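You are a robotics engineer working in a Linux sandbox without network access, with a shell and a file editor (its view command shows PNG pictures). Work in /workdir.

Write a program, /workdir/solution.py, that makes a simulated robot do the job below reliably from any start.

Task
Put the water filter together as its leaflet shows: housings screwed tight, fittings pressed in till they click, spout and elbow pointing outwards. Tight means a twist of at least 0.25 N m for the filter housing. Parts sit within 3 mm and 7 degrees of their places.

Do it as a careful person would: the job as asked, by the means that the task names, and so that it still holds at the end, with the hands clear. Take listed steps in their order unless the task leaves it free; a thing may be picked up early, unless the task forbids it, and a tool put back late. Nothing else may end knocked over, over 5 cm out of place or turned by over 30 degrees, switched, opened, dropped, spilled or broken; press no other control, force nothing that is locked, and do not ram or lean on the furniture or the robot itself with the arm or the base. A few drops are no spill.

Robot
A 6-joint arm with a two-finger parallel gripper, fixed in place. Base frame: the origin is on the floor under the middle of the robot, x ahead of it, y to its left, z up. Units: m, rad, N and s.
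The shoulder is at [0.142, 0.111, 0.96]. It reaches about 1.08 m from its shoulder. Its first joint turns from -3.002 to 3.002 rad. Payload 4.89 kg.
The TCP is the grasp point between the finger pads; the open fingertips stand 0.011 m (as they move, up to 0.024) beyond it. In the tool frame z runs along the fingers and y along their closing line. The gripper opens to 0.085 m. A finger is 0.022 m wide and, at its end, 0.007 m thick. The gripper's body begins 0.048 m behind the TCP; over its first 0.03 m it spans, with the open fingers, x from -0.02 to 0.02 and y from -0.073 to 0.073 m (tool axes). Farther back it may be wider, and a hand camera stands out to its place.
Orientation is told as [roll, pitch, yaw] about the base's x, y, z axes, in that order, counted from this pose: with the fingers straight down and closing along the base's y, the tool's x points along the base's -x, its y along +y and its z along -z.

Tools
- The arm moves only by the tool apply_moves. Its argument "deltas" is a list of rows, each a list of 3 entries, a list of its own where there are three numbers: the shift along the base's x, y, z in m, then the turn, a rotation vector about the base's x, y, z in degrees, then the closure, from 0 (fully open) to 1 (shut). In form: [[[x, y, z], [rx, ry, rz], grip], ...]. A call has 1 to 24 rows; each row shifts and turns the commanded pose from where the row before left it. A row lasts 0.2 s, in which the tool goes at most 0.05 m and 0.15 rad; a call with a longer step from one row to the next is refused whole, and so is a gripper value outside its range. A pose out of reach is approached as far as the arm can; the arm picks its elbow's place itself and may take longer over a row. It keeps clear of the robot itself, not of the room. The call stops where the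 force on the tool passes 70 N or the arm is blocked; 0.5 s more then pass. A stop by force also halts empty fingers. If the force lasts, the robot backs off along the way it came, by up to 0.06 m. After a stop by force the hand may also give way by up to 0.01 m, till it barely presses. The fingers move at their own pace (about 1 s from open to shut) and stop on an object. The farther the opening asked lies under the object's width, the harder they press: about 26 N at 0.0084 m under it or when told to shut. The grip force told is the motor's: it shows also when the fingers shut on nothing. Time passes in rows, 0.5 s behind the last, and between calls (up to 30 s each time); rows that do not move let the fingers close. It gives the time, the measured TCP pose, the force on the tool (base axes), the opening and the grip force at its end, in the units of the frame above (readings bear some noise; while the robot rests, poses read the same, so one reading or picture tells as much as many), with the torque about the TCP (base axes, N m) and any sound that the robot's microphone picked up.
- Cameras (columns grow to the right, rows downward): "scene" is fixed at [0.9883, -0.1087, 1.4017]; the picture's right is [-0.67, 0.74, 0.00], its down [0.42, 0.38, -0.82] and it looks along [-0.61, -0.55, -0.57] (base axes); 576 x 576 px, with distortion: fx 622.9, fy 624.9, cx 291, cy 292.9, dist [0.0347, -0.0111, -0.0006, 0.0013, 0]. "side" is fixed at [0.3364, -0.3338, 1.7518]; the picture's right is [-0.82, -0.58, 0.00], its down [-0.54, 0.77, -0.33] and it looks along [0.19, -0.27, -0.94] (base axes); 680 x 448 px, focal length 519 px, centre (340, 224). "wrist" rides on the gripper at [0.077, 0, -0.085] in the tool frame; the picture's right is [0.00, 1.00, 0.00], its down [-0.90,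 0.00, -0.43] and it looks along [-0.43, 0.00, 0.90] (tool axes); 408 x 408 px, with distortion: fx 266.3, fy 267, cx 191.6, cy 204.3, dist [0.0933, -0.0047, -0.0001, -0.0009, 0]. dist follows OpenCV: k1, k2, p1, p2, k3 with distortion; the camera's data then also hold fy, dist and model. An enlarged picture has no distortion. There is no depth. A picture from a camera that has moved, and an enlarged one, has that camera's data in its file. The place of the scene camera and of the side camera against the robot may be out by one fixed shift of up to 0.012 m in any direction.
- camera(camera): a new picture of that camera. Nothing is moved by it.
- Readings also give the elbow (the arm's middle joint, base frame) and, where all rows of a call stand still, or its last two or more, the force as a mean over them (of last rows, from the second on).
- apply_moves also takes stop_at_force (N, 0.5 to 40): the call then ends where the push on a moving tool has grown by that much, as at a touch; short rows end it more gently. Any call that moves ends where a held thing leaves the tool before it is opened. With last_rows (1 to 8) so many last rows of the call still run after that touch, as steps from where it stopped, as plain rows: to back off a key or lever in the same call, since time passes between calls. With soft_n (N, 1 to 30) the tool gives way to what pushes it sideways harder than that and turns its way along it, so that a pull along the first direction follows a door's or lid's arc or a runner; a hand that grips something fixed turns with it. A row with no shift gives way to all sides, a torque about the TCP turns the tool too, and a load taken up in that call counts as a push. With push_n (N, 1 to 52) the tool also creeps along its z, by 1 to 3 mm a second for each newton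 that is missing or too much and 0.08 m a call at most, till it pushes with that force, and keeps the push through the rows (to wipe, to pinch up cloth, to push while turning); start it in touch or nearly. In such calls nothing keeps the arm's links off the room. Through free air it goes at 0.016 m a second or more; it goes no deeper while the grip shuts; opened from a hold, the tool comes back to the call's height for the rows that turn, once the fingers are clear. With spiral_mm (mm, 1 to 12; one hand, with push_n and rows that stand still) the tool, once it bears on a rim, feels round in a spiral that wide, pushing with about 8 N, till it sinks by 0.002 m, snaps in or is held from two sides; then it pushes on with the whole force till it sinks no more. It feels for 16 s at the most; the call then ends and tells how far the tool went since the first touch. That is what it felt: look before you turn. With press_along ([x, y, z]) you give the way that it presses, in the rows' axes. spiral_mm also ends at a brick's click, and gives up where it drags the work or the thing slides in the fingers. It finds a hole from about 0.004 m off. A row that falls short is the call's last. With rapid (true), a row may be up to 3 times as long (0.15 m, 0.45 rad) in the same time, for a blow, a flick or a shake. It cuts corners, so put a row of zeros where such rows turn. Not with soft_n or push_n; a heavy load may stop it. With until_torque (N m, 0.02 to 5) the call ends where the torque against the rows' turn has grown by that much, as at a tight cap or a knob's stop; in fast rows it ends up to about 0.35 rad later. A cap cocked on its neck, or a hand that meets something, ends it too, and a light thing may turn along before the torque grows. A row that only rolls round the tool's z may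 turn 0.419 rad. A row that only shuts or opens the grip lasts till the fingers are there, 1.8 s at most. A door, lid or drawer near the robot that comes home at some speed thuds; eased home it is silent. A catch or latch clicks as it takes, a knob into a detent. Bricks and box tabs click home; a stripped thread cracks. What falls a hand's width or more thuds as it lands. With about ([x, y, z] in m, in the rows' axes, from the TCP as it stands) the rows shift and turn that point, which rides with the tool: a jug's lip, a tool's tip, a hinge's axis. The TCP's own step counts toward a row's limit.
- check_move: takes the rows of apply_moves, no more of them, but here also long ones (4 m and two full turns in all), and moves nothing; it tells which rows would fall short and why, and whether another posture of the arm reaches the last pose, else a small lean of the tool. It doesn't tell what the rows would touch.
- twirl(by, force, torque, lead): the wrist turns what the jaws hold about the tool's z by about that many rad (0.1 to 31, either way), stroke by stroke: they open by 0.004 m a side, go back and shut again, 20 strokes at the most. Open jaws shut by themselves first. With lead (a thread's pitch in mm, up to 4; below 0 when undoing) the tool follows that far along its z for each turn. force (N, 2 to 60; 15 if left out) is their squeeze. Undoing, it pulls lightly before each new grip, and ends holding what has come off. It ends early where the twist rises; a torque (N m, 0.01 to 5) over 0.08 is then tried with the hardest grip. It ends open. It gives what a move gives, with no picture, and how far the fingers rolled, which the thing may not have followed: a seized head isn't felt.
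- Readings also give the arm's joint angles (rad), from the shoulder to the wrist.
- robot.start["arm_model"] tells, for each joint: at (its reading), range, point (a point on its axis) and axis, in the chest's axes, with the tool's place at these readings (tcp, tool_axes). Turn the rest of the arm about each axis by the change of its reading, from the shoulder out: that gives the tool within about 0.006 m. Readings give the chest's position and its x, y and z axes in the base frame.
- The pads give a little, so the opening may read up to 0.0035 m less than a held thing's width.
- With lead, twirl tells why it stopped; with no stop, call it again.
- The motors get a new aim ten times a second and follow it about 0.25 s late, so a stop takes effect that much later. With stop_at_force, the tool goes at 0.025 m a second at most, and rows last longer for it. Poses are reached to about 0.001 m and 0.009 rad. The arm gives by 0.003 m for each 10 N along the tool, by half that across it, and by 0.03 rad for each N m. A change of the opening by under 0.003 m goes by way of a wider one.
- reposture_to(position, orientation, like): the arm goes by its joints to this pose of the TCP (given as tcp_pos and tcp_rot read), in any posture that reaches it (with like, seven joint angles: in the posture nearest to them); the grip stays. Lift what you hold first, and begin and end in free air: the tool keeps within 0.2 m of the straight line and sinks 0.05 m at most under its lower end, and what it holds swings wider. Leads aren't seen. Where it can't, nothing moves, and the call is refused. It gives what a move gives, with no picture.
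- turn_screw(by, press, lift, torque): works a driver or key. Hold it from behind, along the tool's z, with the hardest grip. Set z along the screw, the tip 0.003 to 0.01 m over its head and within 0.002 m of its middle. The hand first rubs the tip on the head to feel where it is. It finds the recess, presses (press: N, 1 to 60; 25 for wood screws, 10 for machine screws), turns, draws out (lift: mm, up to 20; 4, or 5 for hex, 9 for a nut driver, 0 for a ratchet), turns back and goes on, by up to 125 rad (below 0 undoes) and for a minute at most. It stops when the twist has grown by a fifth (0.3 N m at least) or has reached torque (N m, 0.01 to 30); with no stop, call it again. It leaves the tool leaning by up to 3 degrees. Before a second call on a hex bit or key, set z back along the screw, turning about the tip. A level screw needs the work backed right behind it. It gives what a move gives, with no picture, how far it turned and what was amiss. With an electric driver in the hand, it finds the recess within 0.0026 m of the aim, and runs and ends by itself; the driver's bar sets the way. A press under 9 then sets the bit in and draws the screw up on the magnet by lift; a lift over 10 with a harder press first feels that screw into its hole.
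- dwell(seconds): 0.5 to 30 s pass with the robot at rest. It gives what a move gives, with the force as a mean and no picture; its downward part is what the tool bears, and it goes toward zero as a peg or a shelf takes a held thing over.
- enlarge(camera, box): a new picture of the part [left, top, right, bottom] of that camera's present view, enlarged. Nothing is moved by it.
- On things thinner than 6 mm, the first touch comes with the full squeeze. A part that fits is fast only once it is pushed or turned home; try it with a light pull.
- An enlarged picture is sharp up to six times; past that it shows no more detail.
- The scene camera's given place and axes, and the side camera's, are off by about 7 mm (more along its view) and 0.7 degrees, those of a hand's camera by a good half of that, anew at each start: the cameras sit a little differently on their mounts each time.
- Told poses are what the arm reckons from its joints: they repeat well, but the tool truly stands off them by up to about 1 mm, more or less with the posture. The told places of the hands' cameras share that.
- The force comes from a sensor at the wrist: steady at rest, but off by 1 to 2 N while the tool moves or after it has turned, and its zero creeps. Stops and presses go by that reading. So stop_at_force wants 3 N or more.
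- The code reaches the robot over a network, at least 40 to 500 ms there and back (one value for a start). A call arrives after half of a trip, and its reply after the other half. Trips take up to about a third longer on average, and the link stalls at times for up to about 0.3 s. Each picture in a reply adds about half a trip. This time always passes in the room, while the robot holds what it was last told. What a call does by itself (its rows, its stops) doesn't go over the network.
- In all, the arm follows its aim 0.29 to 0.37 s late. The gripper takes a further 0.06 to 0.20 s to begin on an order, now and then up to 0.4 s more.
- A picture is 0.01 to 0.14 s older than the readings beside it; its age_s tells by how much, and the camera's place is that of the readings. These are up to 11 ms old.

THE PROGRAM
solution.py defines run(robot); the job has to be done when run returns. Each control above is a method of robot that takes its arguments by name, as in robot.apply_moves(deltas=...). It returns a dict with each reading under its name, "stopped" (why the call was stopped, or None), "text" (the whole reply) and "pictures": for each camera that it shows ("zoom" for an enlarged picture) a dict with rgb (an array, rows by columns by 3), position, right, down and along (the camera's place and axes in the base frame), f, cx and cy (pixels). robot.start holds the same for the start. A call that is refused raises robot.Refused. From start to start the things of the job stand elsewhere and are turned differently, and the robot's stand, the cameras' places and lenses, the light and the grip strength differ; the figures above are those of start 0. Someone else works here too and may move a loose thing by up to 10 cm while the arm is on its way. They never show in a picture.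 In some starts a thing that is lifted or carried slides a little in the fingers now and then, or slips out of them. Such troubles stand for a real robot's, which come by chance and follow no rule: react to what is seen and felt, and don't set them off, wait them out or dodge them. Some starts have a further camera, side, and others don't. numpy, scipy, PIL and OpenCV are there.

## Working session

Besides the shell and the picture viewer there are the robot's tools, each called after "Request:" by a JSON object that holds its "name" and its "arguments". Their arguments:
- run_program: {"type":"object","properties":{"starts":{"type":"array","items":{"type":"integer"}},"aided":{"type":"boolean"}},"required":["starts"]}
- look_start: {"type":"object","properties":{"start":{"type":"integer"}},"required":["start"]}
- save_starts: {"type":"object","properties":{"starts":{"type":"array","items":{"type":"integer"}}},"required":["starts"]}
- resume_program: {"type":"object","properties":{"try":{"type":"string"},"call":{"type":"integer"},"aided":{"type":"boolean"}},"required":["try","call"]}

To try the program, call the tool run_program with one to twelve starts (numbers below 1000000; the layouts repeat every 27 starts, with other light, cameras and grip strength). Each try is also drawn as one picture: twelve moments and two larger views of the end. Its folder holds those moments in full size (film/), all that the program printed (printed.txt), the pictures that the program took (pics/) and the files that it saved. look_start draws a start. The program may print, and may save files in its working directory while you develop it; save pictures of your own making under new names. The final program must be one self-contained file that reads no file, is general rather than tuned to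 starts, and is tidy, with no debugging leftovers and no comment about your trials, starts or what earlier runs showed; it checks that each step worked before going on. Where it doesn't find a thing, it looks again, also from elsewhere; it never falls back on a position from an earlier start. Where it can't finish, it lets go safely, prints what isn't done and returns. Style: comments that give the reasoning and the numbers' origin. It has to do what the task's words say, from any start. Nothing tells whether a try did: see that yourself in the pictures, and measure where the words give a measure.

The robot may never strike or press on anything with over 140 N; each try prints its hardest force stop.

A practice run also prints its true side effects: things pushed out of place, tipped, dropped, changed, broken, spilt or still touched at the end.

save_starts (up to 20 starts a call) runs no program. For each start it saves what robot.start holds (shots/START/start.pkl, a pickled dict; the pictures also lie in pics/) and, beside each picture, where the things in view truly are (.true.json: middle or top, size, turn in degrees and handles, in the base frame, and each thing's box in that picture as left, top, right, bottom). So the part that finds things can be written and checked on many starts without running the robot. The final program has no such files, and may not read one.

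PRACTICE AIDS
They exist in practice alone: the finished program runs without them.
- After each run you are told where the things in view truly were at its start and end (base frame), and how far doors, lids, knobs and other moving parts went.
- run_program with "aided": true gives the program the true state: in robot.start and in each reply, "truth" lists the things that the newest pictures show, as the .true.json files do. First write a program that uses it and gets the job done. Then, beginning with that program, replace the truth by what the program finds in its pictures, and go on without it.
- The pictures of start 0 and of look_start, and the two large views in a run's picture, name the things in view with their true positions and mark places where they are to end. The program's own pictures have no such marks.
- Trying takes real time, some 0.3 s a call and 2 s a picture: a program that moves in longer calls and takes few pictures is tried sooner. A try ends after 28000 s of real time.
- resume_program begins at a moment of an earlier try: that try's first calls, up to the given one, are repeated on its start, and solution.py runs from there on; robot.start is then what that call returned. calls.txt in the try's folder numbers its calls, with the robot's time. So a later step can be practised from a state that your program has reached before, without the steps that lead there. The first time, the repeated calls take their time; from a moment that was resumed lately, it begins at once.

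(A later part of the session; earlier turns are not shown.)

```bash
cd /workdir/dev; ls -la; wc -l p*.py; cat p1_parts.py
```

```text
total 348
drwxr-xr-x 3 agent agent  4096 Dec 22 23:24 .
drwxr-xr-x 7 agent agent  4096 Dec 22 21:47 ..
drwxr-xr-x 2 agent agent  4096 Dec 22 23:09 __pycache__
-rw-r--r-- 1 agent agent   100 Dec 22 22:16 build.sh
-rw-r--r-- 1 agent agent   200 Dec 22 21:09 cal0.npy
-rw-r--r-- 1 agent agent  4658 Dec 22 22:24 cal010.pkl
-rw-r--r-- 1 agent agent  5898 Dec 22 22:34 fitshape.py
-rw-r--r-- 1 agent agent  5297 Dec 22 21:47 lib0.py
-rw-r--r-- 1 agent agent  1128 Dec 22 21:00 m1.py
-rw-r--r-- 1 agent agent  1575 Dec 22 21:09 m2.py
-rw-r--r-- 1 agent agent  2483 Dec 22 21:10 m3.py
-rw-r--r-- 1 agent agent   439 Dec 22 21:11 m4.py
-rw-r--r-- 1 agent agent  1867 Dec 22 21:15 m5.py
-rw-r--r-- 1 agent agent 89641 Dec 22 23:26 main.py
-rw-r--r-- 1 agent agent  2395 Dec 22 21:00 meas.py
-rw-r--r-- 1 agent agent 13422 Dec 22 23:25 p1_parts.py
-rw-r--r-- 1 agent agent 26250 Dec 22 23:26 p2_vision.py
-rw-r--r-- 1 agent agent 18052 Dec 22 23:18 p3_arm.py
-rw-r--r-- 1 agent agent 16522 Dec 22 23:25 p4_a_bench.py
-rw-r--r-- 1 agent agent 14100 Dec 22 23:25 p4_b_plan.py
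-rw-r--r-- 1 agent agent  1295 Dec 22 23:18 p5_job.py
-rw-r--r-- 1 agent agent   843 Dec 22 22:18 rec.py
-rw-r--r-- 1 agent agent  3482 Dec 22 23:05 scene0.pkl
-rw-r--r-- 1 agent agent  3482 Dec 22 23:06 scene1.pkl
-rw-r--r-- 1 agent agent  3323 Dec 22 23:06 scene10.pkl
-rw-r--r-- 1 agent agent  3482 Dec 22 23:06 scene11.pkl
-rw-r--r-- 1 agent agent  3482 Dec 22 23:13 scene14.pkl
-rw-r--r-- 1 agent agent  3482 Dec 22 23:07 scene15.pkl
-rw-r--r-- 1 agent agent  3482 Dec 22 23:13 scene2.pkl
-rw-r--r-- 1 agent agent  3323 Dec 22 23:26 scene3.pkl
-rw-r--r-- 1 agent agent  3482 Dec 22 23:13 scene5.pkl
-rw-r--r-- 1 agent agent  3482 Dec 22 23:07 scene6.pkl
-rw-r--r-- 1 agent agent  3482 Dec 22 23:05 scene8.pkl
-rw-r--r-- 1 agent agent  3482 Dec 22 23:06 scene9.pkl
-rw-r--r-- 1 agent agent   665 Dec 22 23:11 t_cal.py
-rw-r--r-- 1 agent agent  1307 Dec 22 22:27 t_cand.py
-rw-r--r-- 1 agent agent  1703 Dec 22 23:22 t_plan.py
-rw-r--r-- 1 agent agent  2034 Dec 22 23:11 t_search.py
-rw-r--r-- 1 agent agent  1018 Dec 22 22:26 t_seeds.py
-rw-r--r-- 1 agent agent   441 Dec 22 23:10 t_show.py
-rw-r--r-- 1 agent agent   863 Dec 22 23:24 t_top.py
-rw-r--r-- 1 agent agent  2192 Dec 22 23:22 t_why.py
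-rw-r--r-- 1 agent agent  2693 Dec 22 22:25 tools.py
  296 p1_parts.py
  503 p2_vision.py
  361 p3_arm.py
  315 p4_a_bench.py
  265 p4_b_plan.py
   25 p5_job.py
 1765 total
"""Assemble the water filter in the order of its leaflet.

The hand camera finds every part by fitting the part's outline to edges in the
pictures, after calibrating itself on the filter base. Each part is then taken
with a grasp that is checked for reach and clearance, looked at in the fingers,
and set into its seat by feel. Parts that lie on their side or are in the way
are first stood up somewhere else; a part that gets lost is searched for again.

Poses are 4 x 4 matrices in metres. The parts' shapes are given in millimetres,
as measured from calibrated close-ups; a part's origin is the middle of its foot
and its z axis points up when it is mounted.
"""
import itertools
import math
from collections import Counter, namedtuple
from functools import cached_property, lru_cache

import cv2
import numpy as np
from numpy.linalg import inv, norm
from scipy.spatial import ConvexHull
from scipy.spatial.transform import Rotation

MM = 1e-3
DEG = math.pi / 180
UP = np.array([0.0, 0.0, 1.0])
TABLE = 0.74  # height of the bench top


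class Trouble(Exception):
    """A step did not go as planned; the message says what was seen or felt."""


# --------------------------------------------------------------------------
# Geometry
# --------------------------------------------------------------------------

def frame(position=(0, 0, 0), yaw=0.0, pitch=0.0):
    """The pose at a position, pitched about y and then turned about z."""
    cy, sy, cp, sp = math.cos(yaw), math.sin(yaw), math.cos(pitch), math.sin(pitch)
    return np.array([[cy * cp, -sy, cy * sp, position[0]],
                     [sy * cp, cy, sy * sp, position[1]],
                     [-sp, 0, cp, position[2]],
                     [0, 0, 0, 1.0]])


def twist(shift=(0, 0, 0), turn=(0, 0, 0), about=(0, 0, 0)):
    """The motion that turns by a rotation vector about a point, then shifts."""
    motion = np.eye(4)
    motion[:3, :3] = Rotation.from_rotvec(turn).as_matrix()
    motion[:3, 3] = np.add(shift, about) - motion[:3, :3] @ about
    return motion


def shifted(pose, shift):
    moved = pose.copy()
    moved[:3, 3] += shift
    return moved


def place(pose, points):
    return np.asarray(points) @ pose[:3, :3].T + pose[:3, 3]


def turn_between(first, second):
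    return Rotation.from_matrix(second[:3, :3] @ first[:3, :3].T).as_rotvec()


def heading(vector):
    return math.atan2(vector[1], vector[0])


def tilt(pose):
    return math.acos(np.clip(pose[2, 2], -1, 1))


def wrap(angle):
    return (angle + math.pi) % (2 * math.pi) - math.pi


def unit(vectors):
    return vectors / np.maximum(norm(vectors, axis=-1, keepdims=True), 1e-12)


def circle(radius, z, x=0.0, y=0.0, count=32):
    """Points on a level circle that is given in millimetres."""
    angle = np.arange(count) * 2 * math.pi / count
    return MM * np.column_stack([x + radius * np.cos(angle), y + radius * np.sin(angle),
                                 np.full(count, float(z))])


def lattice(xs, ys, zs):
    return MM * np.array(list(itertools.product(xs, ys, zs)), float)


# --------------------------------------------------------------------------
# Shapes
# --------------------------------------------------------------------------

class Solid:
    """A convex piece of a thing. `skin` holds points that show its paint."""

    def __init__(self, points, paint=None, skin=(), axis=None, bore=0.0):
        self.points, self.paint, self.axis, self.bore = points, paint, axis, bore
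        self.skin = np.reshape(skin, (-1, 3))
        self.planes = np.unique(ConvexHull(points).equations.round(6), axis=0)
        self.centre = points.mean(axis=0)
        self.radius = norm(points - self.centre, axis=1).max()


def lathe(profile, paint, at=np.eye(4), ends=(0.7, 0.7), bore=0.0):
    """A turned solid from (radius, z) pairs. Its end faces show the paint at
    the fractions `ends` of their radius, or not at all where that is 0."""
    skin = [circle((r0 + r1) / 2, z0 + (z1 - z0) * part, count=8)
            for (r0, z0), (r1, z1) in zip(profile, profile[1:]) if z1 - z0 > 4
            for part in (0.3, 0.7)]
    skin += [circle(r * part, z, count=8)
             for (r, z), part in zip((profile[0], profile[-1]), ends) if part]
    points = np.vstack([circle(r, z) for r, z in profile])
    return Solid(place(at, points), paint, place(at, np.reshape(skin, (-1, 3))),
                 at[:3, 2], bore * MM)


def pipe(corners, radius, paint):
    """A bent tube through (x, z) corners, as a chain of straight pieces."""
    pieces = []
    for (x0, z0), (x1, z1) in zip(corners, corners[1:]):
        at = frame((x0 * MM, 0, z0 * MM), pitch=math.atan2(x1 - x0, z1 - z0))
        length = math.hypot(x1 - x0, z1 - z0)
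        pieces.append(lathe([(radius, 0), (radius, length)], paint, at, (0, 0)))
    return pieces


class Grip:
    """A stretch low..high of an axis of a part, where the pads can squeeze it.

    The axis is the z of the frame `axes`, and the fingers close along its y, turned
    by one of the `azimuths`. A grip off the line of the part's stem `bears` only a
    light push (N). The pads have to cover at least `cover` of the stretch."""

    def __init__(self, width, low, high, azimuths=(0,), axes=np.eye(4), bears=math.inf, cover=3.2):
        self.width, self.low, self.high, self.cover = width * MM, low * MM, high * MM, cover * MM
        self.azimuths, self.axes, self.bears = azimuths, axes, bears


class Kind:
    """What one sort of thing looks like, how it can rest and how it is held.

    `marks` are loops that show as edges besides the outline, `dabs` are further
    (paint, points) pairs, `rests` are (pitch, roll) angles in degrees, `stem` is
    the length of the part's plug, and `clarity` is under 1 where glass or polish
    hides some of the outline."""

    def __init__(self, name, solids, marks=(), dabs=(), grips=(), rests=((0, 0),),
                 is_round=True, stem=0.0, clarity=1.0):
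        self.name, self.solids, self.marks, self.grips = name, solids, marks, grips
        self.is_round, self.stem, self.clarity = is_round, stem * MM, clarity
        self.dabs = [(s.paint, s.skin) for s in solids if s.paint and len(s.skin)] + list(dabs)
        self.points = np.vstack([s.points for s in solids])
        self.centre = (self.points.min(axis=0) + self.points.max(axis=0)) / 2
        self.radius = norm(self.points - self.centre, axis=1).max()
        self.height = self.points[:, 2].max()
        self.rests = [self.resting(*angles) for angles in rests]

    def resting(self, pitch, roll):
        """The pose so turned, touching z = 0, with its middle over the origin."""
        pose = frame(pitch=pitch * DEG) @ twist(turn=(roll * DEG, 0, 0))
        middle = place(pose, self.centre)
        return shifted(pose, (-middle[0], -middle[1], -place(pose, self.points)[:, 2].min()))

    @cached_property
    def balls(self):
        """Points all over the thing, as balls of no radius, for clearance checks."""
        points = np.vstack([points for solid in self.solids
                            for points in (solid.points[::3], solid.skin, solid.points[-1:])])
        return np.column_stack([points, np.zeros(len(points))])


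class Thing:
    """One part and where it is believed to be; `pose` is None while it is lost."""

    def __init__(self, kind, pose=None):
        self.kind, self.pose = kind, pose
        self.was_at, self.mounted = None, False

    @property
    def centre(self):
        return place(self.pose, self.kind.centre)

    @property
    def heights(self):
        """The z of its lowest and its highest point."""
        z = place(self.pose, self.kind.points)[:, 2]
        return z.min(), z.max()


PLATE_TOP, NECK_TOP, SPIGOT_TOP, PORT_TOP = 28.0, 47.8, 62.0, 43.2
RACK_TOP, BLOCK_TOP, CARTRIDGE_TOP = 21.0, 30.0, 98.0
NECKS = {'yellow': (-88, 27), 'black': (0, 27), 'green': (88, 27)}
PORTS = {'blue': (-110, -40), 'black': (-55, -40), 'red': (0, -40),
         'orange': (55, -40), 'steel': (110, -40)}
WIDE_HOLES, NARROW_HOLES = (-156, -104, -52), (0, 52, 104, 156)  # x along the rack
STEM, BUNG_STEM = 14.2, 9.0  # all fittings plug in with the same stem
STANDING, ON_SIDE, ON_HEAD = (0, 0), (90, 0), (180, 0)
ON_FLANKS = [(0, 90), (0, -90)]


def at_mm(x, y, z=0.0, yaw=0.0):
    return frame((x * MM, y * MM, z * MM), yaw)


def stem(paint):
    return lathe([(3.7, 0), (4.6, 1), (4.6, STEM)], paint, ends=(0, 0))


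def plank(half_x, half_y, top):
    return Solid(lattice((-half_x, half_x), (-half_y, half_y), (0, top)), 'wood',
                 lattice((-0.8 * half_x, half_x / 6, 0.8 * half_x), (-0.7 * half_y, 0.7 * half_y), (top,)))


def top_edge(half_x, half_y, top):
    return lattice((-half_x, half_x), (-half_y, half_y), (top,))[[0, 1, 3, 2]]


def make_base():
    solids = [Solid(lattice((-135, 135), (-68, 68), (0, PLATE_TOP - 0.5)), 'white',
                    lattice((-125, -44, 44, 125), (0, 55), (PLATE_TOP,)))]
    marks, dabs = [], []
    for paint, (x, y) in NECKS.items():
        solids.append(lathe([(23.2, PLATE_TOP), (23.2, 46), (21.5, NECK_TOP - 0.3)],
                            None, at_mm(x, y)))
        solids.append(lathe([(6, NECK_TOP), (6, 60), (4, SPIGOT_TOP)], None, at_mm(x, y)))
        marks.append(circle(18.25, NECK_TOP - 0.3, x, y))
        dabs.append((paint, circle(13, NECK_TOP, x, y, 8)))
    for paint, (x, y) in PORTS.items():
        solids.append(lathe([(10.25, PLATE_TOP), (10.25, PORT_TOP)], paint, at_mm(x, y), (0, 0.8)))
    return Kind('filter base', solids, marks, dabs)


def make_cartridge(name, paint):
    body = lathe([(19, 0), (19, CARTRIDGE_TOP)], paint)
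    marks = [circle(19, 9), circle(19, 89), circle(6.5, CARTRIDGE_TOP)]
    return Kind(name, [body], marks, grips=[Grip(38, 68, 96)], rests=[STANDING, ON_SIDE])


BASE = make_base()
RACK = Kind('rack', [plank(175, 22, RACK_TOP)],
            [top_edge(175, 22, RACK_TOP)] + [circle(6.5, RACK_TOP, x) for x in WIDE_HOLES]
            + [circle(5.2, RACK_TOP, x) for x in NARROW_HOLES])
BLOCK = Kind('spout block', [plank(37.5, 30, BLOCK_TOP)], [top_edge(37.5, 30, BLOCK_TOP)],
             is_round=False)
# The next job's board of upright rods stands close beside the mat.
RODS = Kind('board of rods',
            [plank(55, 84, 22)] + [lathe([(6, 22), (6, top)], paint, at_mm(x, y), (0, 0))
                                   for x in (-30, 30) for y, top, paint in
                                   ((-60, 134, 'green'), (0, 134, 'green'), (60, 174, None))],
            [top_edge(55, 84, 22)], is_round=False)
CARTRIDGES = {'yellow': make_cartridge('sediment cartridge', 'yellow'),
              'black': make_cartridge('carbon cartridge', 'black'),
              'green': make_cartridge('mineral cartridge', 'green')}
SEAL = Kind('seal', [lathe([(27.3, 0), (27.3, 5.5)], 'red', ends=(0.93, 0.93), bore=23.4)],
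            [circle(23.4, 5.5)], grips=[Grip(54.5, 0, 5.8)])
BUNG = Kind('bung', [lathe([(5.1, 0), (6, 1), (6, BUNG_STEM)], 'sky'),
                     lathe([(10, BUNG_STEM), (11, 10), (11, 18), (10, 19)], 'sky', ends=(0.8, 0.7))],
            grips=[Grip(21.8, 10, 18)], rests=[STANDING, (62, 0), ON_HEAD], stem=BUNG_STEM)
HOUSING = Kind('housing', [lathe([(27.5, 0), (27.5, 12.5)], None),
                           lathe([(27.8, 12.5), (27.8, 121.3)], 'glass', ends=(0, 0)),
                           lathe([(28.6, 121.3), (28.6, 133.8), (25.5, 137)], 'steel', ends=(0, 0.7))],
               [circle(27.5, 12.5), circle(28.6, 121.3)],
               grips=[Grip(56.3, 116, 134)], rests=[STANDING, ON_SIDE], clarity=0.85)
METER = Kind('pressure meter',
             [stem(None), lathe([(8, STEM), (8, 20.5)], None),
              lathe([(12, 20.5), (16.5, 24.7), (16.5, 38), (14.7, 39)], 'black', ends=(0, 0))],
             [circle(14.7, 39)], [('white', circle(8, 39.1, count=8))],
             [Grip(33, 24.7, 38)], [STANDING, ON_SIDE, (62, 0), ON_HEAD], stem=STEM)
STOPPER = Kind('flush stopper',
               [stem('red'), lathe([(8, STEM), (9.3, 16.3), (9.3, 30.5), (8, 32)], 'red')],
               grips=[Grip(18.4, 16.3, 30.5)], rests=[STANDING, ON_SIDE, ON_HEAD], stem=STEM)
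VALVE = Kind('valve',
             [stem('orange'), lathe([(11.8, STEM), (13.8, 16), (13.8, 31.7), (11.7, 34)], 'orange')],
             grips=[Grip(27, 16, 31.7)], rests=[STANDING, ON_SIDE, ON_HEAD], stem=STEM)
# The elbow's arm and the spout's bow point along their +x.
ARM_AXIS = frame((0, 0, 30.3 * MM), pitch=90 * DEG)
ELBOW = Kind('inlet elbow',
             [stem('blue'), lathe([(9.45, STEM), (9.45, 37.4), (6.3, 40.6)], 'blue'),
              lathe([(8, 5), (8, 25.8)], 'blue', ARM_AXIS, (0, 0)),
              lathe([(6.6, 25.8), (6.6, 29)], None, ARM_AXIS)],
             grips=[Grip(19, 16, 37, (0, 180)), Grip(37.5, 24, 36.5, (90, 270), at_mm(9.3, 0))],
             rests=[STANDING, ON_HEAD] + ON_FLANKS, is_round=False, stem=STEM)
BOW = [(0, 47), (0, 156.5), (9.5, 172), (23, 180.5), (51, 180.5), (65, 174), (71.5, 160.5), (70.5, 139)]
BOW_AXIS = frame((0, 0, 180.5 * MM), pitch=90 * DEG)
SPOUT = Kind('spout', [stem(None), lathe([(10, STEM), (10, 45), (8, 47)], 'steel', ends=(0, 0))]
             + pipe(BOW, 6, 'steel'),
             grips=[Grip(12, 134, 158, (0, 20, 160, 180, 200, 340)),
                    Grip(12, 22, 46, (0, 20, 40, 140, 160, 180, 200, 220, 320, 340), BOW_AXIS, bears=6)],
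             rests=[STANDING] + ON_FLANKS, is_round=False, stem=STEM, clarity=0.85)
```

```bash
cd /workdir/dev; cat p2_vision.py
```

```text
# --------------------------------------------------------------------------
# Vision
# --------------------------------------------------------------------------

# Hue range in degrees and saturation range of each paint under white light.
PAINTS = {'red': (-18, 11, 0.45, 1), 'orange': (11, 36, 0.52, 1), 'yellow': (33, 66, 0.45, 1),
          'green': (85, 170, 0.25, 1), 'sky': (190, 217, 0.42, 1), 'blue': (214, 245, 0.45, 1),
          'wood': (15, 50, 0.15, 0.7), 'glass': (150, 240, 0.04, 0.55)}


def step(value, edge, width):
    """A soft comparison: 0 well under the edge, 1 well over it."""
    return np.clip(0.5 + (value - edge) / width, 0, 1)


def sample(image, pixels):
    """Bilinear values at pixels of shape (n, m, 2); 0 outside the picture."""
    return cv2.remap(image, pixels.astype(np.float32), None, cv2.INTER_LINEAR)


def colour_slopes(rgb):
    """Squared colour gradient as (cos, sin) of its doubled direction, so that an
    edge counts whichever side is brighter. Logarithms make an edge as strong in
    the hand's shadow as in the light."""
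    log = np.log(rgb.astype(np.float32) + 15)
    colour = np.dstack([0.8 * log.mean(axis=2), log[..., 0] - log[..., 1], log[..., 2] - log[..., 1]])
    gx, gy = cv2.Sobel(colour, -1, 1, 0) / 8, cv2.Sobel(colour, -1, 0, 1) / 8
    return np.dstack([(gx * gx - gy * gy).sum(axis=2), 2 * (gx * gy).sum(axis=2)])


class View:
    """An undistorted picture with its camera. `mount` corrects the told camera
    pose, `gains` undo the colour cast and `hand` lists solids that block the view."""

    def __init__(self, picture, mount=np.eye(4), gains=(1, 1, 1), hand=()):
        left, _, right = np.linalg.svd(np.column_stack(
            [picture['right'], picture['down'], picture['along']]))
        self.told = frame(picture['position'])
        self.told[:3, :3] = left @ right
        self.rgb, self.f = picture['rgb'], picture['f']
        self.middle = np.array([picture['cx'], picture['cy']])
        if 'dist' in picture:
            lens = np.array([[self.f, 0, picture['cx']], [0, picture['fy'], picture['cy']], [0, 0, 1]])
            plain = lens.copy()
            plain[1, 1] = self.f
            self.rgb = cv2.undistort(self.rgb, lens, np.asarray(picture['dist'], float), None, plain)
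        self.size = np.array(self.rgb.shape[1::-1])
        self.hand = list(hand)
        self.correct(mount, gains)

    def correct(self, mount, gains):
        self.pose = self.told @ mount
        self.eye, self.axes = self.pose[:3, 3], self.pose[:3, :3]
        self.gains, self.masks = np.asarray(gains, np.float32), {}

    def project(self, points):
        local = (points - self.eye) @ self.axes
        return self.middle + self.f * local[..., :2] / np.maximum(local[..., 2:], 1e-3)

    def inside(self, pixels, margin=4):
        return np.all((pixels > margin) & (pixels < self.size - 1 - margin), axis=-1)

    def on_level(self, pixels, z):
        """Where the rays of pixels meet the height z."""
        plane = (np.asarray(pixels) - self.middle) / self.f
        rays = np.concatenate([plane, np.ones(plane.shape[:-1] + (1,))], -1) @ self.axes.T
        return self.eye + rays * (z - self.eye[2]) / np.minimum(rays[..., 2:], -1e-3)

    def scale(self, point):
        """Pixels per metre at a point."""
        return self.f / max((point - self.eye) @ self.axes[:, 2], 1e-3)

    def paint(self, name):
        """How well each pixel agrees with a paint, from 0 to 1."""
        if 'hsv' not in self.masks:
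            smooth = cv2.GaussianBlur(self.rgb.astype(np.float32), (0, 0), 0.9)
            self.masks['hsv'] = cv2.cvtColor((smooth + 3) * self.gains, cv2.COLOR_RGB2HSV)
            self.masks['glare'] = step(smooth.max(axis=2), 240, 20)
        if name not in self.masks:
            hue, saturation, value = cv2.split(self.masks['hsv'])
            level = value / np.median(value)  # the exposure differs from picture to picture
            if name == 'black':
                mask = step(-level, -0.75, 0.4) * step(-saturation, -0.45, 0.2)
            elif name == 'white':
                mask = step(level, 0.5, 0.3) * step(-saturation, -0.2, 0.12)
            elif name == 'steel':
                mask = step(-saturation, -0.35, 0.2)
            else:
                first, last, pale, deep = PAINTS[name]
                # Glare clips the strongest channel: it pales a paint and turns orange yellowish.
                pale = pale * (1 - 0.45 * self.masks['glare'])
                last = last + 12 * (name == 'orange') * self.masks['glare']
                away = np.abs((hue - (first + last) / 2 + 180) % 360 - 180)
                mask = (step(-away, (first - last) / 2, 6) * step(saturation, pale, pale / 3)
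                        * step(-saturation, -deep - 0.05, 0.1))
            self.masks[name] = mask.astype(np.float32)
        return self.masks[name]

    @cached_property
    def free(self):
        """1 where the hand does not block the picture."""
        mask = np.zeros(self.rgb.shape[:2], np.float32)
        mask[3:-3, 3:-3] = 1
        for solid, pose in self.hand:
            hull = cv2.convexHull(self.project(place(pose, solid.points)).astype(np.int32))
            cv2.fillConvexPoly(mask, hull, 0)
        return mask

    @cached_property
    def slopes(self):
        return colour_slopes(cv2.GaussianBlur(self.rgb.astype(np.float32), (0, 0), 0.7))

    @cached_property
    def grain(self):
        """The gradient that an edge must exceed to stand out from the noise."""
        return max(0.025, 2.5 * math.sqrt(np.median(norm(self.slopes, axis=2))))

    @cached_property
    def lines(self):
        """Edge directions with all clear edges equally strong, spread a little."""
        even = self.slopes / (norm(self.slopes, axis=2, keepdims=True) + self.grain ** 2)
        return cv2.GaussianBlur(even.astype(np.float32), (0, 0), 1.0)

    def edges(self, pixels, normals, reach):
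        """Offset along the normals to the likeliest edge, and its weight in 0..1."""
        offsets = np.arange(-reach - 1, reach + 1.1, 0.5)
        slopes = sample(self.slopes, pixels[:, None] + offsets[None, :, None] * normals[:, None])
        along = np.sqrt(np.maximum(0, np.einsum('ijk,ik->ij', slopes, doubled(normals))))
        peak = along[:, 2:-2] * (along[:, 2:-2] >= np.maximum(along[:, 1:-3], along[:, 3:-1]))
        best = 2 + np.argmax(peak * np.exp(-(offsets[2:-2] / reach) ** 2), axis=1)
        rows = np.arange(len(pixels))
        before, top, after = along[rows, best - 2], along[rows, best], along[rows, best + 2]
        fine = np.clip(0.5 * (after - before) / np.maximum(2 * top - before - after, 1e-9), -0.5, 0.5)
        strength = peak[rows, best - 2] ** 2
        return offsets[best] + fine, strength / (strength + self.grain ** 2)


def mosaic(tiles):
    """One picture from enlarged tiles that were taken at one pose, the top left first."""
    first, last = tiles[0], tiles[-1]
    middle = np.array([first['cx'], first['cy']])
    size = middle + (last['rgb'].shape[0] - np.array([last['cx'], last['cy']])) * first['f'] / last['f']
    rgb = np.zeros((int(size[1]), int(size[0]), 3), np.uint8)
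    for tile in tiles:
        zoom = first['f'] / tile['f']
        warp = np.column_stack([zoom * np.eye(2), middle - zoom * np.array([tile['cx'], tile['cy']])])
        cv2.warpAffine(tile['rgb'], warp, rgb.shape[1::-1], rgb, borderMode=cv2.BORDER_TRANSPARENT)
    return dict(first, rgb=rgb)


def doubled(normals):
    return np.column_stack([normals[:, 0] ** 2 - normals[:, 1] ** 2,
                            2 * normals[:, 0] * normals[:, 1]])


def posed(things):
    return [(solid, thing.pose) for thing in things if thing.pose is not None
            for solid in thing.kind.solids]


def hidden(eye, points, solids, beyond=0.0):
    """Which points lie behind one of the (solid, pose) pairs, seen from the eye.
    Solids are shrunk by 0.4 mm so that they do not hide their own surface. With
    `beyond`, a solid up to that far behind a point counts as well."""
    length = norm(points - eye, axis=1)
    rays = (points - eye) / length[:, None]
    covered = np.zeros(len(points), bool)
    for solid, pose in solids:
        to_centre = place(pose, solid.centre) - eye
        near = to_centre @ to_centre - (rays @ to_centre) ** 2 < solid.radius ** 2
        near &= ~covered
        if solid.bore or not near.any():
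            continue
        normals = solid.planes[:, :3] @ pose[:3, :3].T
        outside = normals @ (eye - pose[:3, 3]) + solid.planes[:, 3] + 0.4 * MM
        rate = rays[near] @ normals.T
        cross = -outside / np.where(np.abs(rate) < 1e-9, 1e-9, rate)
        enter = np.where(rate < 0, cross, 0).max(axis=1)
        leave = np.where(rate >= 0, cross, np.inf).min(axis=1)
        covered[near] = (enter < leave) & (enter < length[near] + beyond)
    return covered


def outline(view, kind, pose, others=()):
    """The visible points of a thing's outline and marks, with their normals in
    the picture, and the share of them that is neither covered nor out of frame."""
    loops = []
    # The base's plate is left out: its bevel, foot and shadow look all alike.
    for solid in kind.solids[kind is BASE:]:
        points = place(pose, solid.points)
        loops.append(points[cv2.convexHull(view.project(points).astype(np.float32),
                                           returnPoints=False).ravel()])
    rims = len(loops)
    loops += [place(pose, mark) for mark in kind.marks]
    spacing = max(2.0, view.scale(place(pose, kind.centre)) * min(kind.radius, 0.06) / 20)
    found, normals, is_mark = [], [], []
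    for index, loop in enumerate(loops):
        loop = np.vstack([loop, loop[:1]])
        sides = np.diff(view.project(loop), axis=0)
        lengths = np.maximum(norm(sides, axis=1), 1e-9)
        ends = np.cumsum(lengths)
        spots = np.arange(spacing / 2, ends[-1], max(spacing, ends[-1] / 200))
        side = np.searchsorted(ends, spots)
        part = ((ends[side] - spots) / lengths[side])[:, None]
        found.append(loop[side] * part + loop[side + 1] * (1 - part))
        normals.append(sides[side, ::-1] * (1, -1) / lengths[side, None])
        is_mark.append(np.full(len(spots), index >= rims))
    points, normals, is_mark = np.vstack(found), np.vstack(normals), np.concatenate(is_mark)
    # Where two solids of a small part overlap, their paint leaves no edge.
    own = [(solid, pose) for solid in kind.solids]
    keep = ~hidden(view.eye, points, own)
    if kind is not BASE:
        rim = keep & ~is_mark
        keep[rim] = ~hidden(view.eye, points[rim], own, beyond=0.05)
    points, normals = points[keep], normals[keep]
    seen = view.inside(view.project(points))
    seen[seen] = ~hidden(view.eye, points[seen], view.hand + list(others))
    return points[seen], normals[seen], seen.mean() if len(seen) else 0.0


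def paint_match(view, kind, pose, others=()):
    """The mean agreement of the thing's visible skin with its paints."""
    solids = [(solid, pose) for solid in kind.solids] + view.hand + list(others)
    points = place(pose, np.vstack([skin for _, skin in kind.dabs]))
    pixels = view.project(points)
    seen = view.inside(pixels) & ~hidden(view.eye, points, solids)
    paints = np.concatenate([[paint] * len(skin) for paint, skin in kind.dabs])
    shares = [sample(view.paint(paint), pixels[seen & (paints == paint)][None]).mean()
              for paint in sorted(set(paints[seen]))]
    return np.mean(shares) if shares else 0.5


def match(view, kind, pose, others=()):
    """How well a thing at that pose explains a view (0..1), and how much of it shows."""
    points, normals, share = outline(view, kind, pose, others)
    if len(points) < 10:
        return 0.0, 0.0
    offset, weight = view.edges(view.project(points), normals, 2.5)
    slack = 1.0 + 0.3 * MM * view.scale(points.mean(axis=0))
    edges = np.mean(weight * np.exp(-(offset / slack) ** 2))
    return edges / kind.clarity * min(1.0, 0.15 + 1.2 * paint_match(view, kind, pose, others)), share


def support(views, kind, pose, others=()):
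    """The match over several views, each weighted by how much it shows. It is
    lowered where all together show little, since a few edges match by chance."""
    scores, shares = np.array([match(view, kind, pose, others) for view in views]).T
    weights = shares ** 2 + 1e-9
    return scores @ weights / weights.sum() * min(1.0, shares.sum() / 0.7)


def edge_equations(view, kind, pose, others, reach):
    """For each outline point: where it is, how its offset in the picture grows
    with a shift in space, that offset to the nearest edge, and a weight."""
    points, normals, _ = outline(view, kind, pose, others)
    if len(points) < 10:
        return np.zeros((0, 3)), np.zeros((0, 3)), np.zeros(0), np.zeros(0)
    pixels = view.project(points)
    offset, weight = view.edges(pixels, normals, reach)
    depth = (points - view.eye) @ view.axes[:, 2]
    lean = -np.sum(normals * (pixels - view.middle), axis=1) / view.f
    gradient = np.column_stack([normals, lean]) @ view.axes.T * (view.f / depth)[:, None]
    # Neighbouring points err alike: a view counts as 40 points of 0.7 px at most.
    return points, gradient, offset, weight * min(1.0, 40 / len(points)) / 0.7 ** 2


def solve(rows, offsets, weights, sigma, so_far, reach):
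    """Robust least squares with a prior of the given sigma about the start."""
    prior = np.diag(1 / np.square(sigma))
    change = np.zeros(len(sigma))
    for limit in (reach, reach / 2, reach / 3, reach / 3):
        scaled = rows.T * (weights / (1 + ((offsets - rows @ change) / max(limit, 0.7)) ** 2) ** 2)
        change = np.linalg.solve(scaled @ rows + prior, scaled @ offsets - prior @ so_far)
    return change


# Freedom of a fit: standard deviations of shifts along and turns about x, y, z.
FIXED = 1e-6
ON_FLAT = (10 * MM, 10 * MM, FIXED, FIXED, FIXED, 20 * DEG)
PROPPED = (10 * MM, 10 * MM, 3 * MM, 10 * DEG, 10 * DEG, 20 * DEG)
LEANING = (3 * MM, 3 * MM, 0.5 * MM, 2 * DEG, 2 * DEG, 20 * DEG)
FREE = (10 * MM, 10 * MM, 10 * MM, 20 * DEG, 20 * DEG, 20 * DEG)


def refine(views, kind, pose, sigma, others=(), reaches=(4, 3, 2), axes=np.eye(3), pivot=None):
    """Move a pose until its outline lies on the views' edges. `sigma` holds along
    `axes`, and turns are about the point `pivot` of the thing."""
    so_far = np.zeros(6)
    for reach in reaches:
        about = place(pose, kind.centre if pivot is None else pivot)
        parts = [edge_equations(view, kind, pose, others, reach) for view in views]
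        points, gradient, offsets, weights = (np.concatenate(part) for part in zip(*parts))
        rows = np.hstack([gradient @ axes, np.cross(points - about, gradient) @ axes])
        change = solve(rows, offsets, weights, sigma, so_far, reach)
        so_far += change
        pose = twist(axes @ change[:3], axes @ change[3:], about) @ pose
    return pose


def slide(view, kind, pose, span, others=(), level=True):
    """Try the outline at all shifts up to `span` in the picture. Returns the best
    score and the pose moved there, on its level or else square to the view."""
    points, normals, share = outline(view, kind, pose, others)
    if len(points) < 10 or share < 0.2:
        return 0.0, pose
    every = max(1, len(points) // 90)
    pixels, direction = view.project(points[::every]), doubled(normals[::every])
    centre = place(pose, kind.centre)
    far = int(min(60, span * view.scale(centre))) + 1
    lines = cv2.copyMakeBorder(view.lines, far, far, far, far, cv2.BORDER_CONSTANT)
    scores = sum(lines[y:y + 2 * far + 1, x:x + 2 * far + 1] @ way.astype(np.float32)
                 for (x, y), way in zip(pixels.round().astype(int), direction)) / len(pixels)
    row, column = np.unravel_index(np.argmax(scores), scores.shape)
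    shift = np.array([column - far, row - far])
    if level:
        move = view.on_level(view.project(centre) + shift, centre[2]) - centre
    else:
        move = view.axes[:, :2] @ shift / view.scale(centre)
    return scores[row, column], shifted(pose, move)


def calibrate(views, base, others=()):
    """Fit the hand camera's error on its mount together with the base's pose.
    Views at several turns of the wrist tell the two apart. The priors are the
    task's figures for the hand camera: about 4 mm, more along its view, and
    0.4 degrees."""
    sigma = (4 * MM, 4 * MM, 8 * MM) + (0.5 * DEG,) * 3 + (20 * MM, 20 * MM, 5 * DEG)
    mount, so_far, sightings = np.eye(4), np.zeros(9), []
    # Each view first finds the base by itself, since they may disagree by 1 cm.
    for view in views:
        seen_at = refine([view], BASE, slide(view, BASE, base, 15 * MM, others)[1], FREE, others,
                         (6, 4, 3, 2))
        score, share = match(view, BASE, seen_at, others)
        if score > 0.4 and share > 0.4:
            sightings.append((view, inv(view.pose) @ seen_at))
    if len(sightings) < 3:
        raise Trouble('saw too little of the base to calibrate the camera')
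    for number, reach in enumerate((8, 8, 3, 2, 2)):
        rows, offsets, weights = [], [], []
        for view, from_camera in sightings:
            view.correct(mount, view.gains)
            seen_at = view.pose @ from_camera if number < 2 else base
            points, gradient, offset, weight = edge_equations(view, BASE, seen_at, others, min(reach, 3))
            wanted = place(base @ inv(seen_at), points)
            offsets.append(offset + np.sum(gradient * (points - wanted), axis=1))
            weights.append(weight)
            rows.append(np.hstack([-gradient @ view.axes,
                                   -np.cross(points - view.eye, gradient) @ view.axes,
                                   gradient[:, :2], np.cross(points - base[:3, 3], gradient)[:, 2:]]))
        change = solve(np.vstack(rows), np.concatenate(offsets), np.concatenate(weights),
                       sigma, so_far, reach)
        so_far += change
        mount = mount @ twist(change[:3], change[3:6])
        base = twist((*change[6:8], 0), (0, 0, change[8]), base[:3, 3]) @ base
    return mount, base


def white_gains(views, base):
    """Colour gains that make the base's plate grey, from its unclipped pixels."""
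    spots = place(base, lattice(range(-125, 126, 10), (-12, -4, 56, 62), (PLATE_TOP,)))
    colours = np.vstack([sample(view.rgb, view.project(spots)[None])[0] for view in views]) * 1.0
    colours = colours[(colours.max(axis=1) < 245) & (colours.min(axis=1) > 60)]
    if len(colours) < 20:
        return np.ones(3)
    return 1 / np.median(colours / colours.mean(axis=1, keepdims=True), axis=0)


def blobs(view, mask, z, least, most):
    """Middles, at the height z, of a mask's patches with an area in least..most."""
    _, _, stats, middles = cv2.connectedComponentsWithStats((mask > 0.5).astype(np.uint8))
    spots = view.on_level(middles[1:], z)
    return [spot for spot, area in zip(spots, stats[1:, cv2.CC_STAT_AREA])
            if area > 8 and least < area / view.scale(spot) ** 2 < most]


def find_base(view):
    """The base's pose from its yellow and green discs, or None. The discs cover
    about 9 cm2 each, less when seen aslant, and stand 176 mm apart."""
    level = TABLE + NECK_TOP * MM
    best, found = 0.3, None
    for yellow, green in itertools.product(blobs(view, view.paint('yellow'), level, 1.5e-4, 16e-4),
                                           blobs(view, view.paint('green'), level, 1.5e-4, 16e-4)):
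        if abs(norm(green - yellow) - 176 * MM) < 18 * MM:
            pose = frame((yellow + green) / 2, heading(green - yellow)) @ at_mm(0, -27, -NECK_TOP)
            pose = refine([view], BASE, slide(view, BASE, pose, 8 * MM)[1], ON_FLAT)
            score = match(view, BASE, refine([view], BASE, pose, FREE))[0]
            if score > best:
                best, found = score, pose
    return found


@lru_cache(maxsize=None)
def stencil(kind, rest):
    """A resting thing from above: the height at which most of its edges lie, the
    points and normals of those edges, and (paint, points) pairs."""
    above = View({'rgb': np.zeros((1200, 1200, 3), np.uint8), 'f': 4000, 'cx': 600, 'cy': 600,
                  'position': 1.5 * UP, 'right': (1, 0, 0), 'down': (0, -1, 0), 'along': -UP})
    pose = kind.rests[rest]
    points, normals, _ = outline(above, kind, pose)
    height = np.quantile(points[:, 2], 0.6, method='nearest')
    level = np.abs(points[:, 2] - height) < 10 * MM
    dabs = {}
    for paint, skin in kind.dabs:
        skin = place(pose, skin)
        shows = ~hidden(above.eye, skin, posed([Thing(kind, pose)])) & (skin[:, 2] > height - 10 * MM)
        dabs.setdefault(paint, []).extend(skin[shows])
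    return (height, points[level], normals[level] * (1, -1),
            [(paint, np.array(skin)) for paint, skin in dabs.items() if skin])


class Plan:
    """Several views merged into one from straight above, for a first search.
    Only what lies at the height asked for agrees between the views."""

    def __init__(self, views, pose, half_x, half_y, cell=2 * MM):
        self.views, self.pose, self.cell = views, pose, cell
        x, y = np.meshgrid(np.arange(-half_x, half_x, cell), np.arange(-half_y, half_y, cell))
        self.spots = place(pose, np.dstack([x, y, np.zeros_like(x)]))

    def layers(self, height):
        """For each view, where the cells at that height appear and how much each
        counts: not at all behind the fingers, and less when seen aslant."""
        points = self.spots + height * UP
        for view in self.views:
            pixels = view.project(points).astype(np.float32)
            steep = unit(view.eye - points)[..., 2].astype(np.float32)
            yield view, pixels, sample(view.free, pixels) * steep ** 8

    def merge(self, height, paints):
        """Edge directions (as in View.lines) and paint agreements at a height."""
        lines, agreements, weights = 0.0, 0.0, 1e-3
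        for view, pixels, weight in self.layers(height):
            shrink = max(0.5, 0.4 * self.cell * view.scale(self.pose[:3, 3]))
            slopes = colour_slopes(sample(cv2.GaussianBlur(view.rgb, (0, 0), shrink), pixels))
            even = slopes / (norm(slopes, axis=2, keepdims=True) + view.grain ** 2)
            lines = lines + weight[..., None] * even
            agreements = agreements + weight * np.array([sample(view.paint(paint), pixels) for paint in paints])
            weights = weights + weight
        return cv2.GaussianBlur(lines / weights[..., None], (0, 0), 0.6), agreements / weights

    def correlate(self, field, points, values):
        """For each cell, the mean of `values` times the field at `points` about it."""
        cells = np.round(points[:, :2] / self.cell).astype(int)
        reach = np.abs(cells).max()
        kernel = np.zeros((2 * reach + 1,) * 2, np.float32)
        np.add.at(kernel, (cells[:, 1] + reach, cells[:, 0] + reach), values / len(points))
        return cv2.filter2D(np.ascontiguousarray(field, np.float32), -1, kernel, borderType=cv2.BORDER_CONSTANT)

    def seeds(self, kind, rest, count):
        """The likeliest poses of a thing in one of its rests."""
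        height, points, normals, dabs = stencil(kind, rest)
        lines, agreements = self.merge(height, [paint for paint, _ in dabs])
        upright = kind.is_round and abs(kind.rests[rest][2, 2]) > 0.99
        steps = 1 if upright else int(np.clip(kind.radius / (1.5 * MM), 18, 48))
        best, yaws = np.zeros(lines.shape[:2], np.float32), np.zeros(lines.shape[:2])
        for yaw in np.arange(steps) * 2 * math.pi / steps:
            turn = frame(yaw=yaw)
            ways = doubled(normals @ turn[:2, :2].T)
            edges = sum(self.correlate(lines[..., k], place(turn, points), ways[:, k]) for k in (0, 1))
            paint = np.mean([self.correlate(agreement, place(turn, skin), 1.0)
                             for agreement, (_, skin) in zip(agreements, dabs)], axis=0)
            scores = (np.maximum(edges, 0) + 0.1) * (paint + 0.1)
            yaws[scores > best] = yaw
            best = np.maximum(best, scores)
        found, least = [], max(0.06, 0.25 * best.max())
        while len(found) < count and best.max() > least:
            row, column = np.unravel_index(np.argmax(best), best.shape)
            yaw = heading(self.pose[:3, 0]) + yaws[row, column]
            found.append(frame(self.spots[row, column], yaw) @ kind.rests[rest])
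            cv2.circle(best, (int(column), int(row)), int(0.6 * kind.radius / self.cell), 0, -1)
        return found


def find_rack(views, base):
    """The rack's pose, with +y towards the base, or None. It is found by its row
    of dark holes, 52 mm apart, since its wood is much like the bench's."""
    pitch, best, found = 52 * MM, 0.4, None
    for view in views:
        grey = cv2.GaussianBlur(view.rgb.mean(axis=2).astype(np.float32), (0, 0), 0.9)
        size = int(22 * MM * view.scale(base[:3, 3]))
        pits = grey < 0.75 * cv2.morphologyEx(grey, cv2.MORPH_CLOSE, np.ones((size, size)))
        spots = np.reshape(blobs(view, pits, TABLE + RACK_TOP * MM, 0.3e-4, 2.5e-4), (-1, 3))
        rows = {}
        for first, second in itertools.combinations(spots, 2):
            if abs(norm(second - first) - pitch) < 3 * MM:
                x, y, _ = place(inv(frame(first, heading(second - first))), spots).T
                count = np.round(x / pitch)
                in_row = (np.hypot(x - count * pitch, y) < 4 * MM) & (np.abs(count) < 7)
                if in_row.sum() >= 4:
                    rows[tuple(np.flatnonzero(in_row))] = spots[in_row][np.argsort(x[in_row])]
        for row in sorted(rows.values(), key=len)[-4:]:
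            along = frame(row[0] - RACK_TOP * MM * UP, heading(row[-1] - row[0]))
            for missing in range(7 - round(norm(row[-1] - row[0]) / pitch)):
                pose = along @ at_mm(156 - 52 * missing, 0)
                if place(inv(pose), base[:3, 3])[1] < 0:
                    pose = pose @ frame(yaw=math.pi)
                pose = refine([view], RACK, pose, ON_FLAT)
                score = match(view, RACK, pose)[0]
                if score > best:
                    best, found = score, pose
    return found
```

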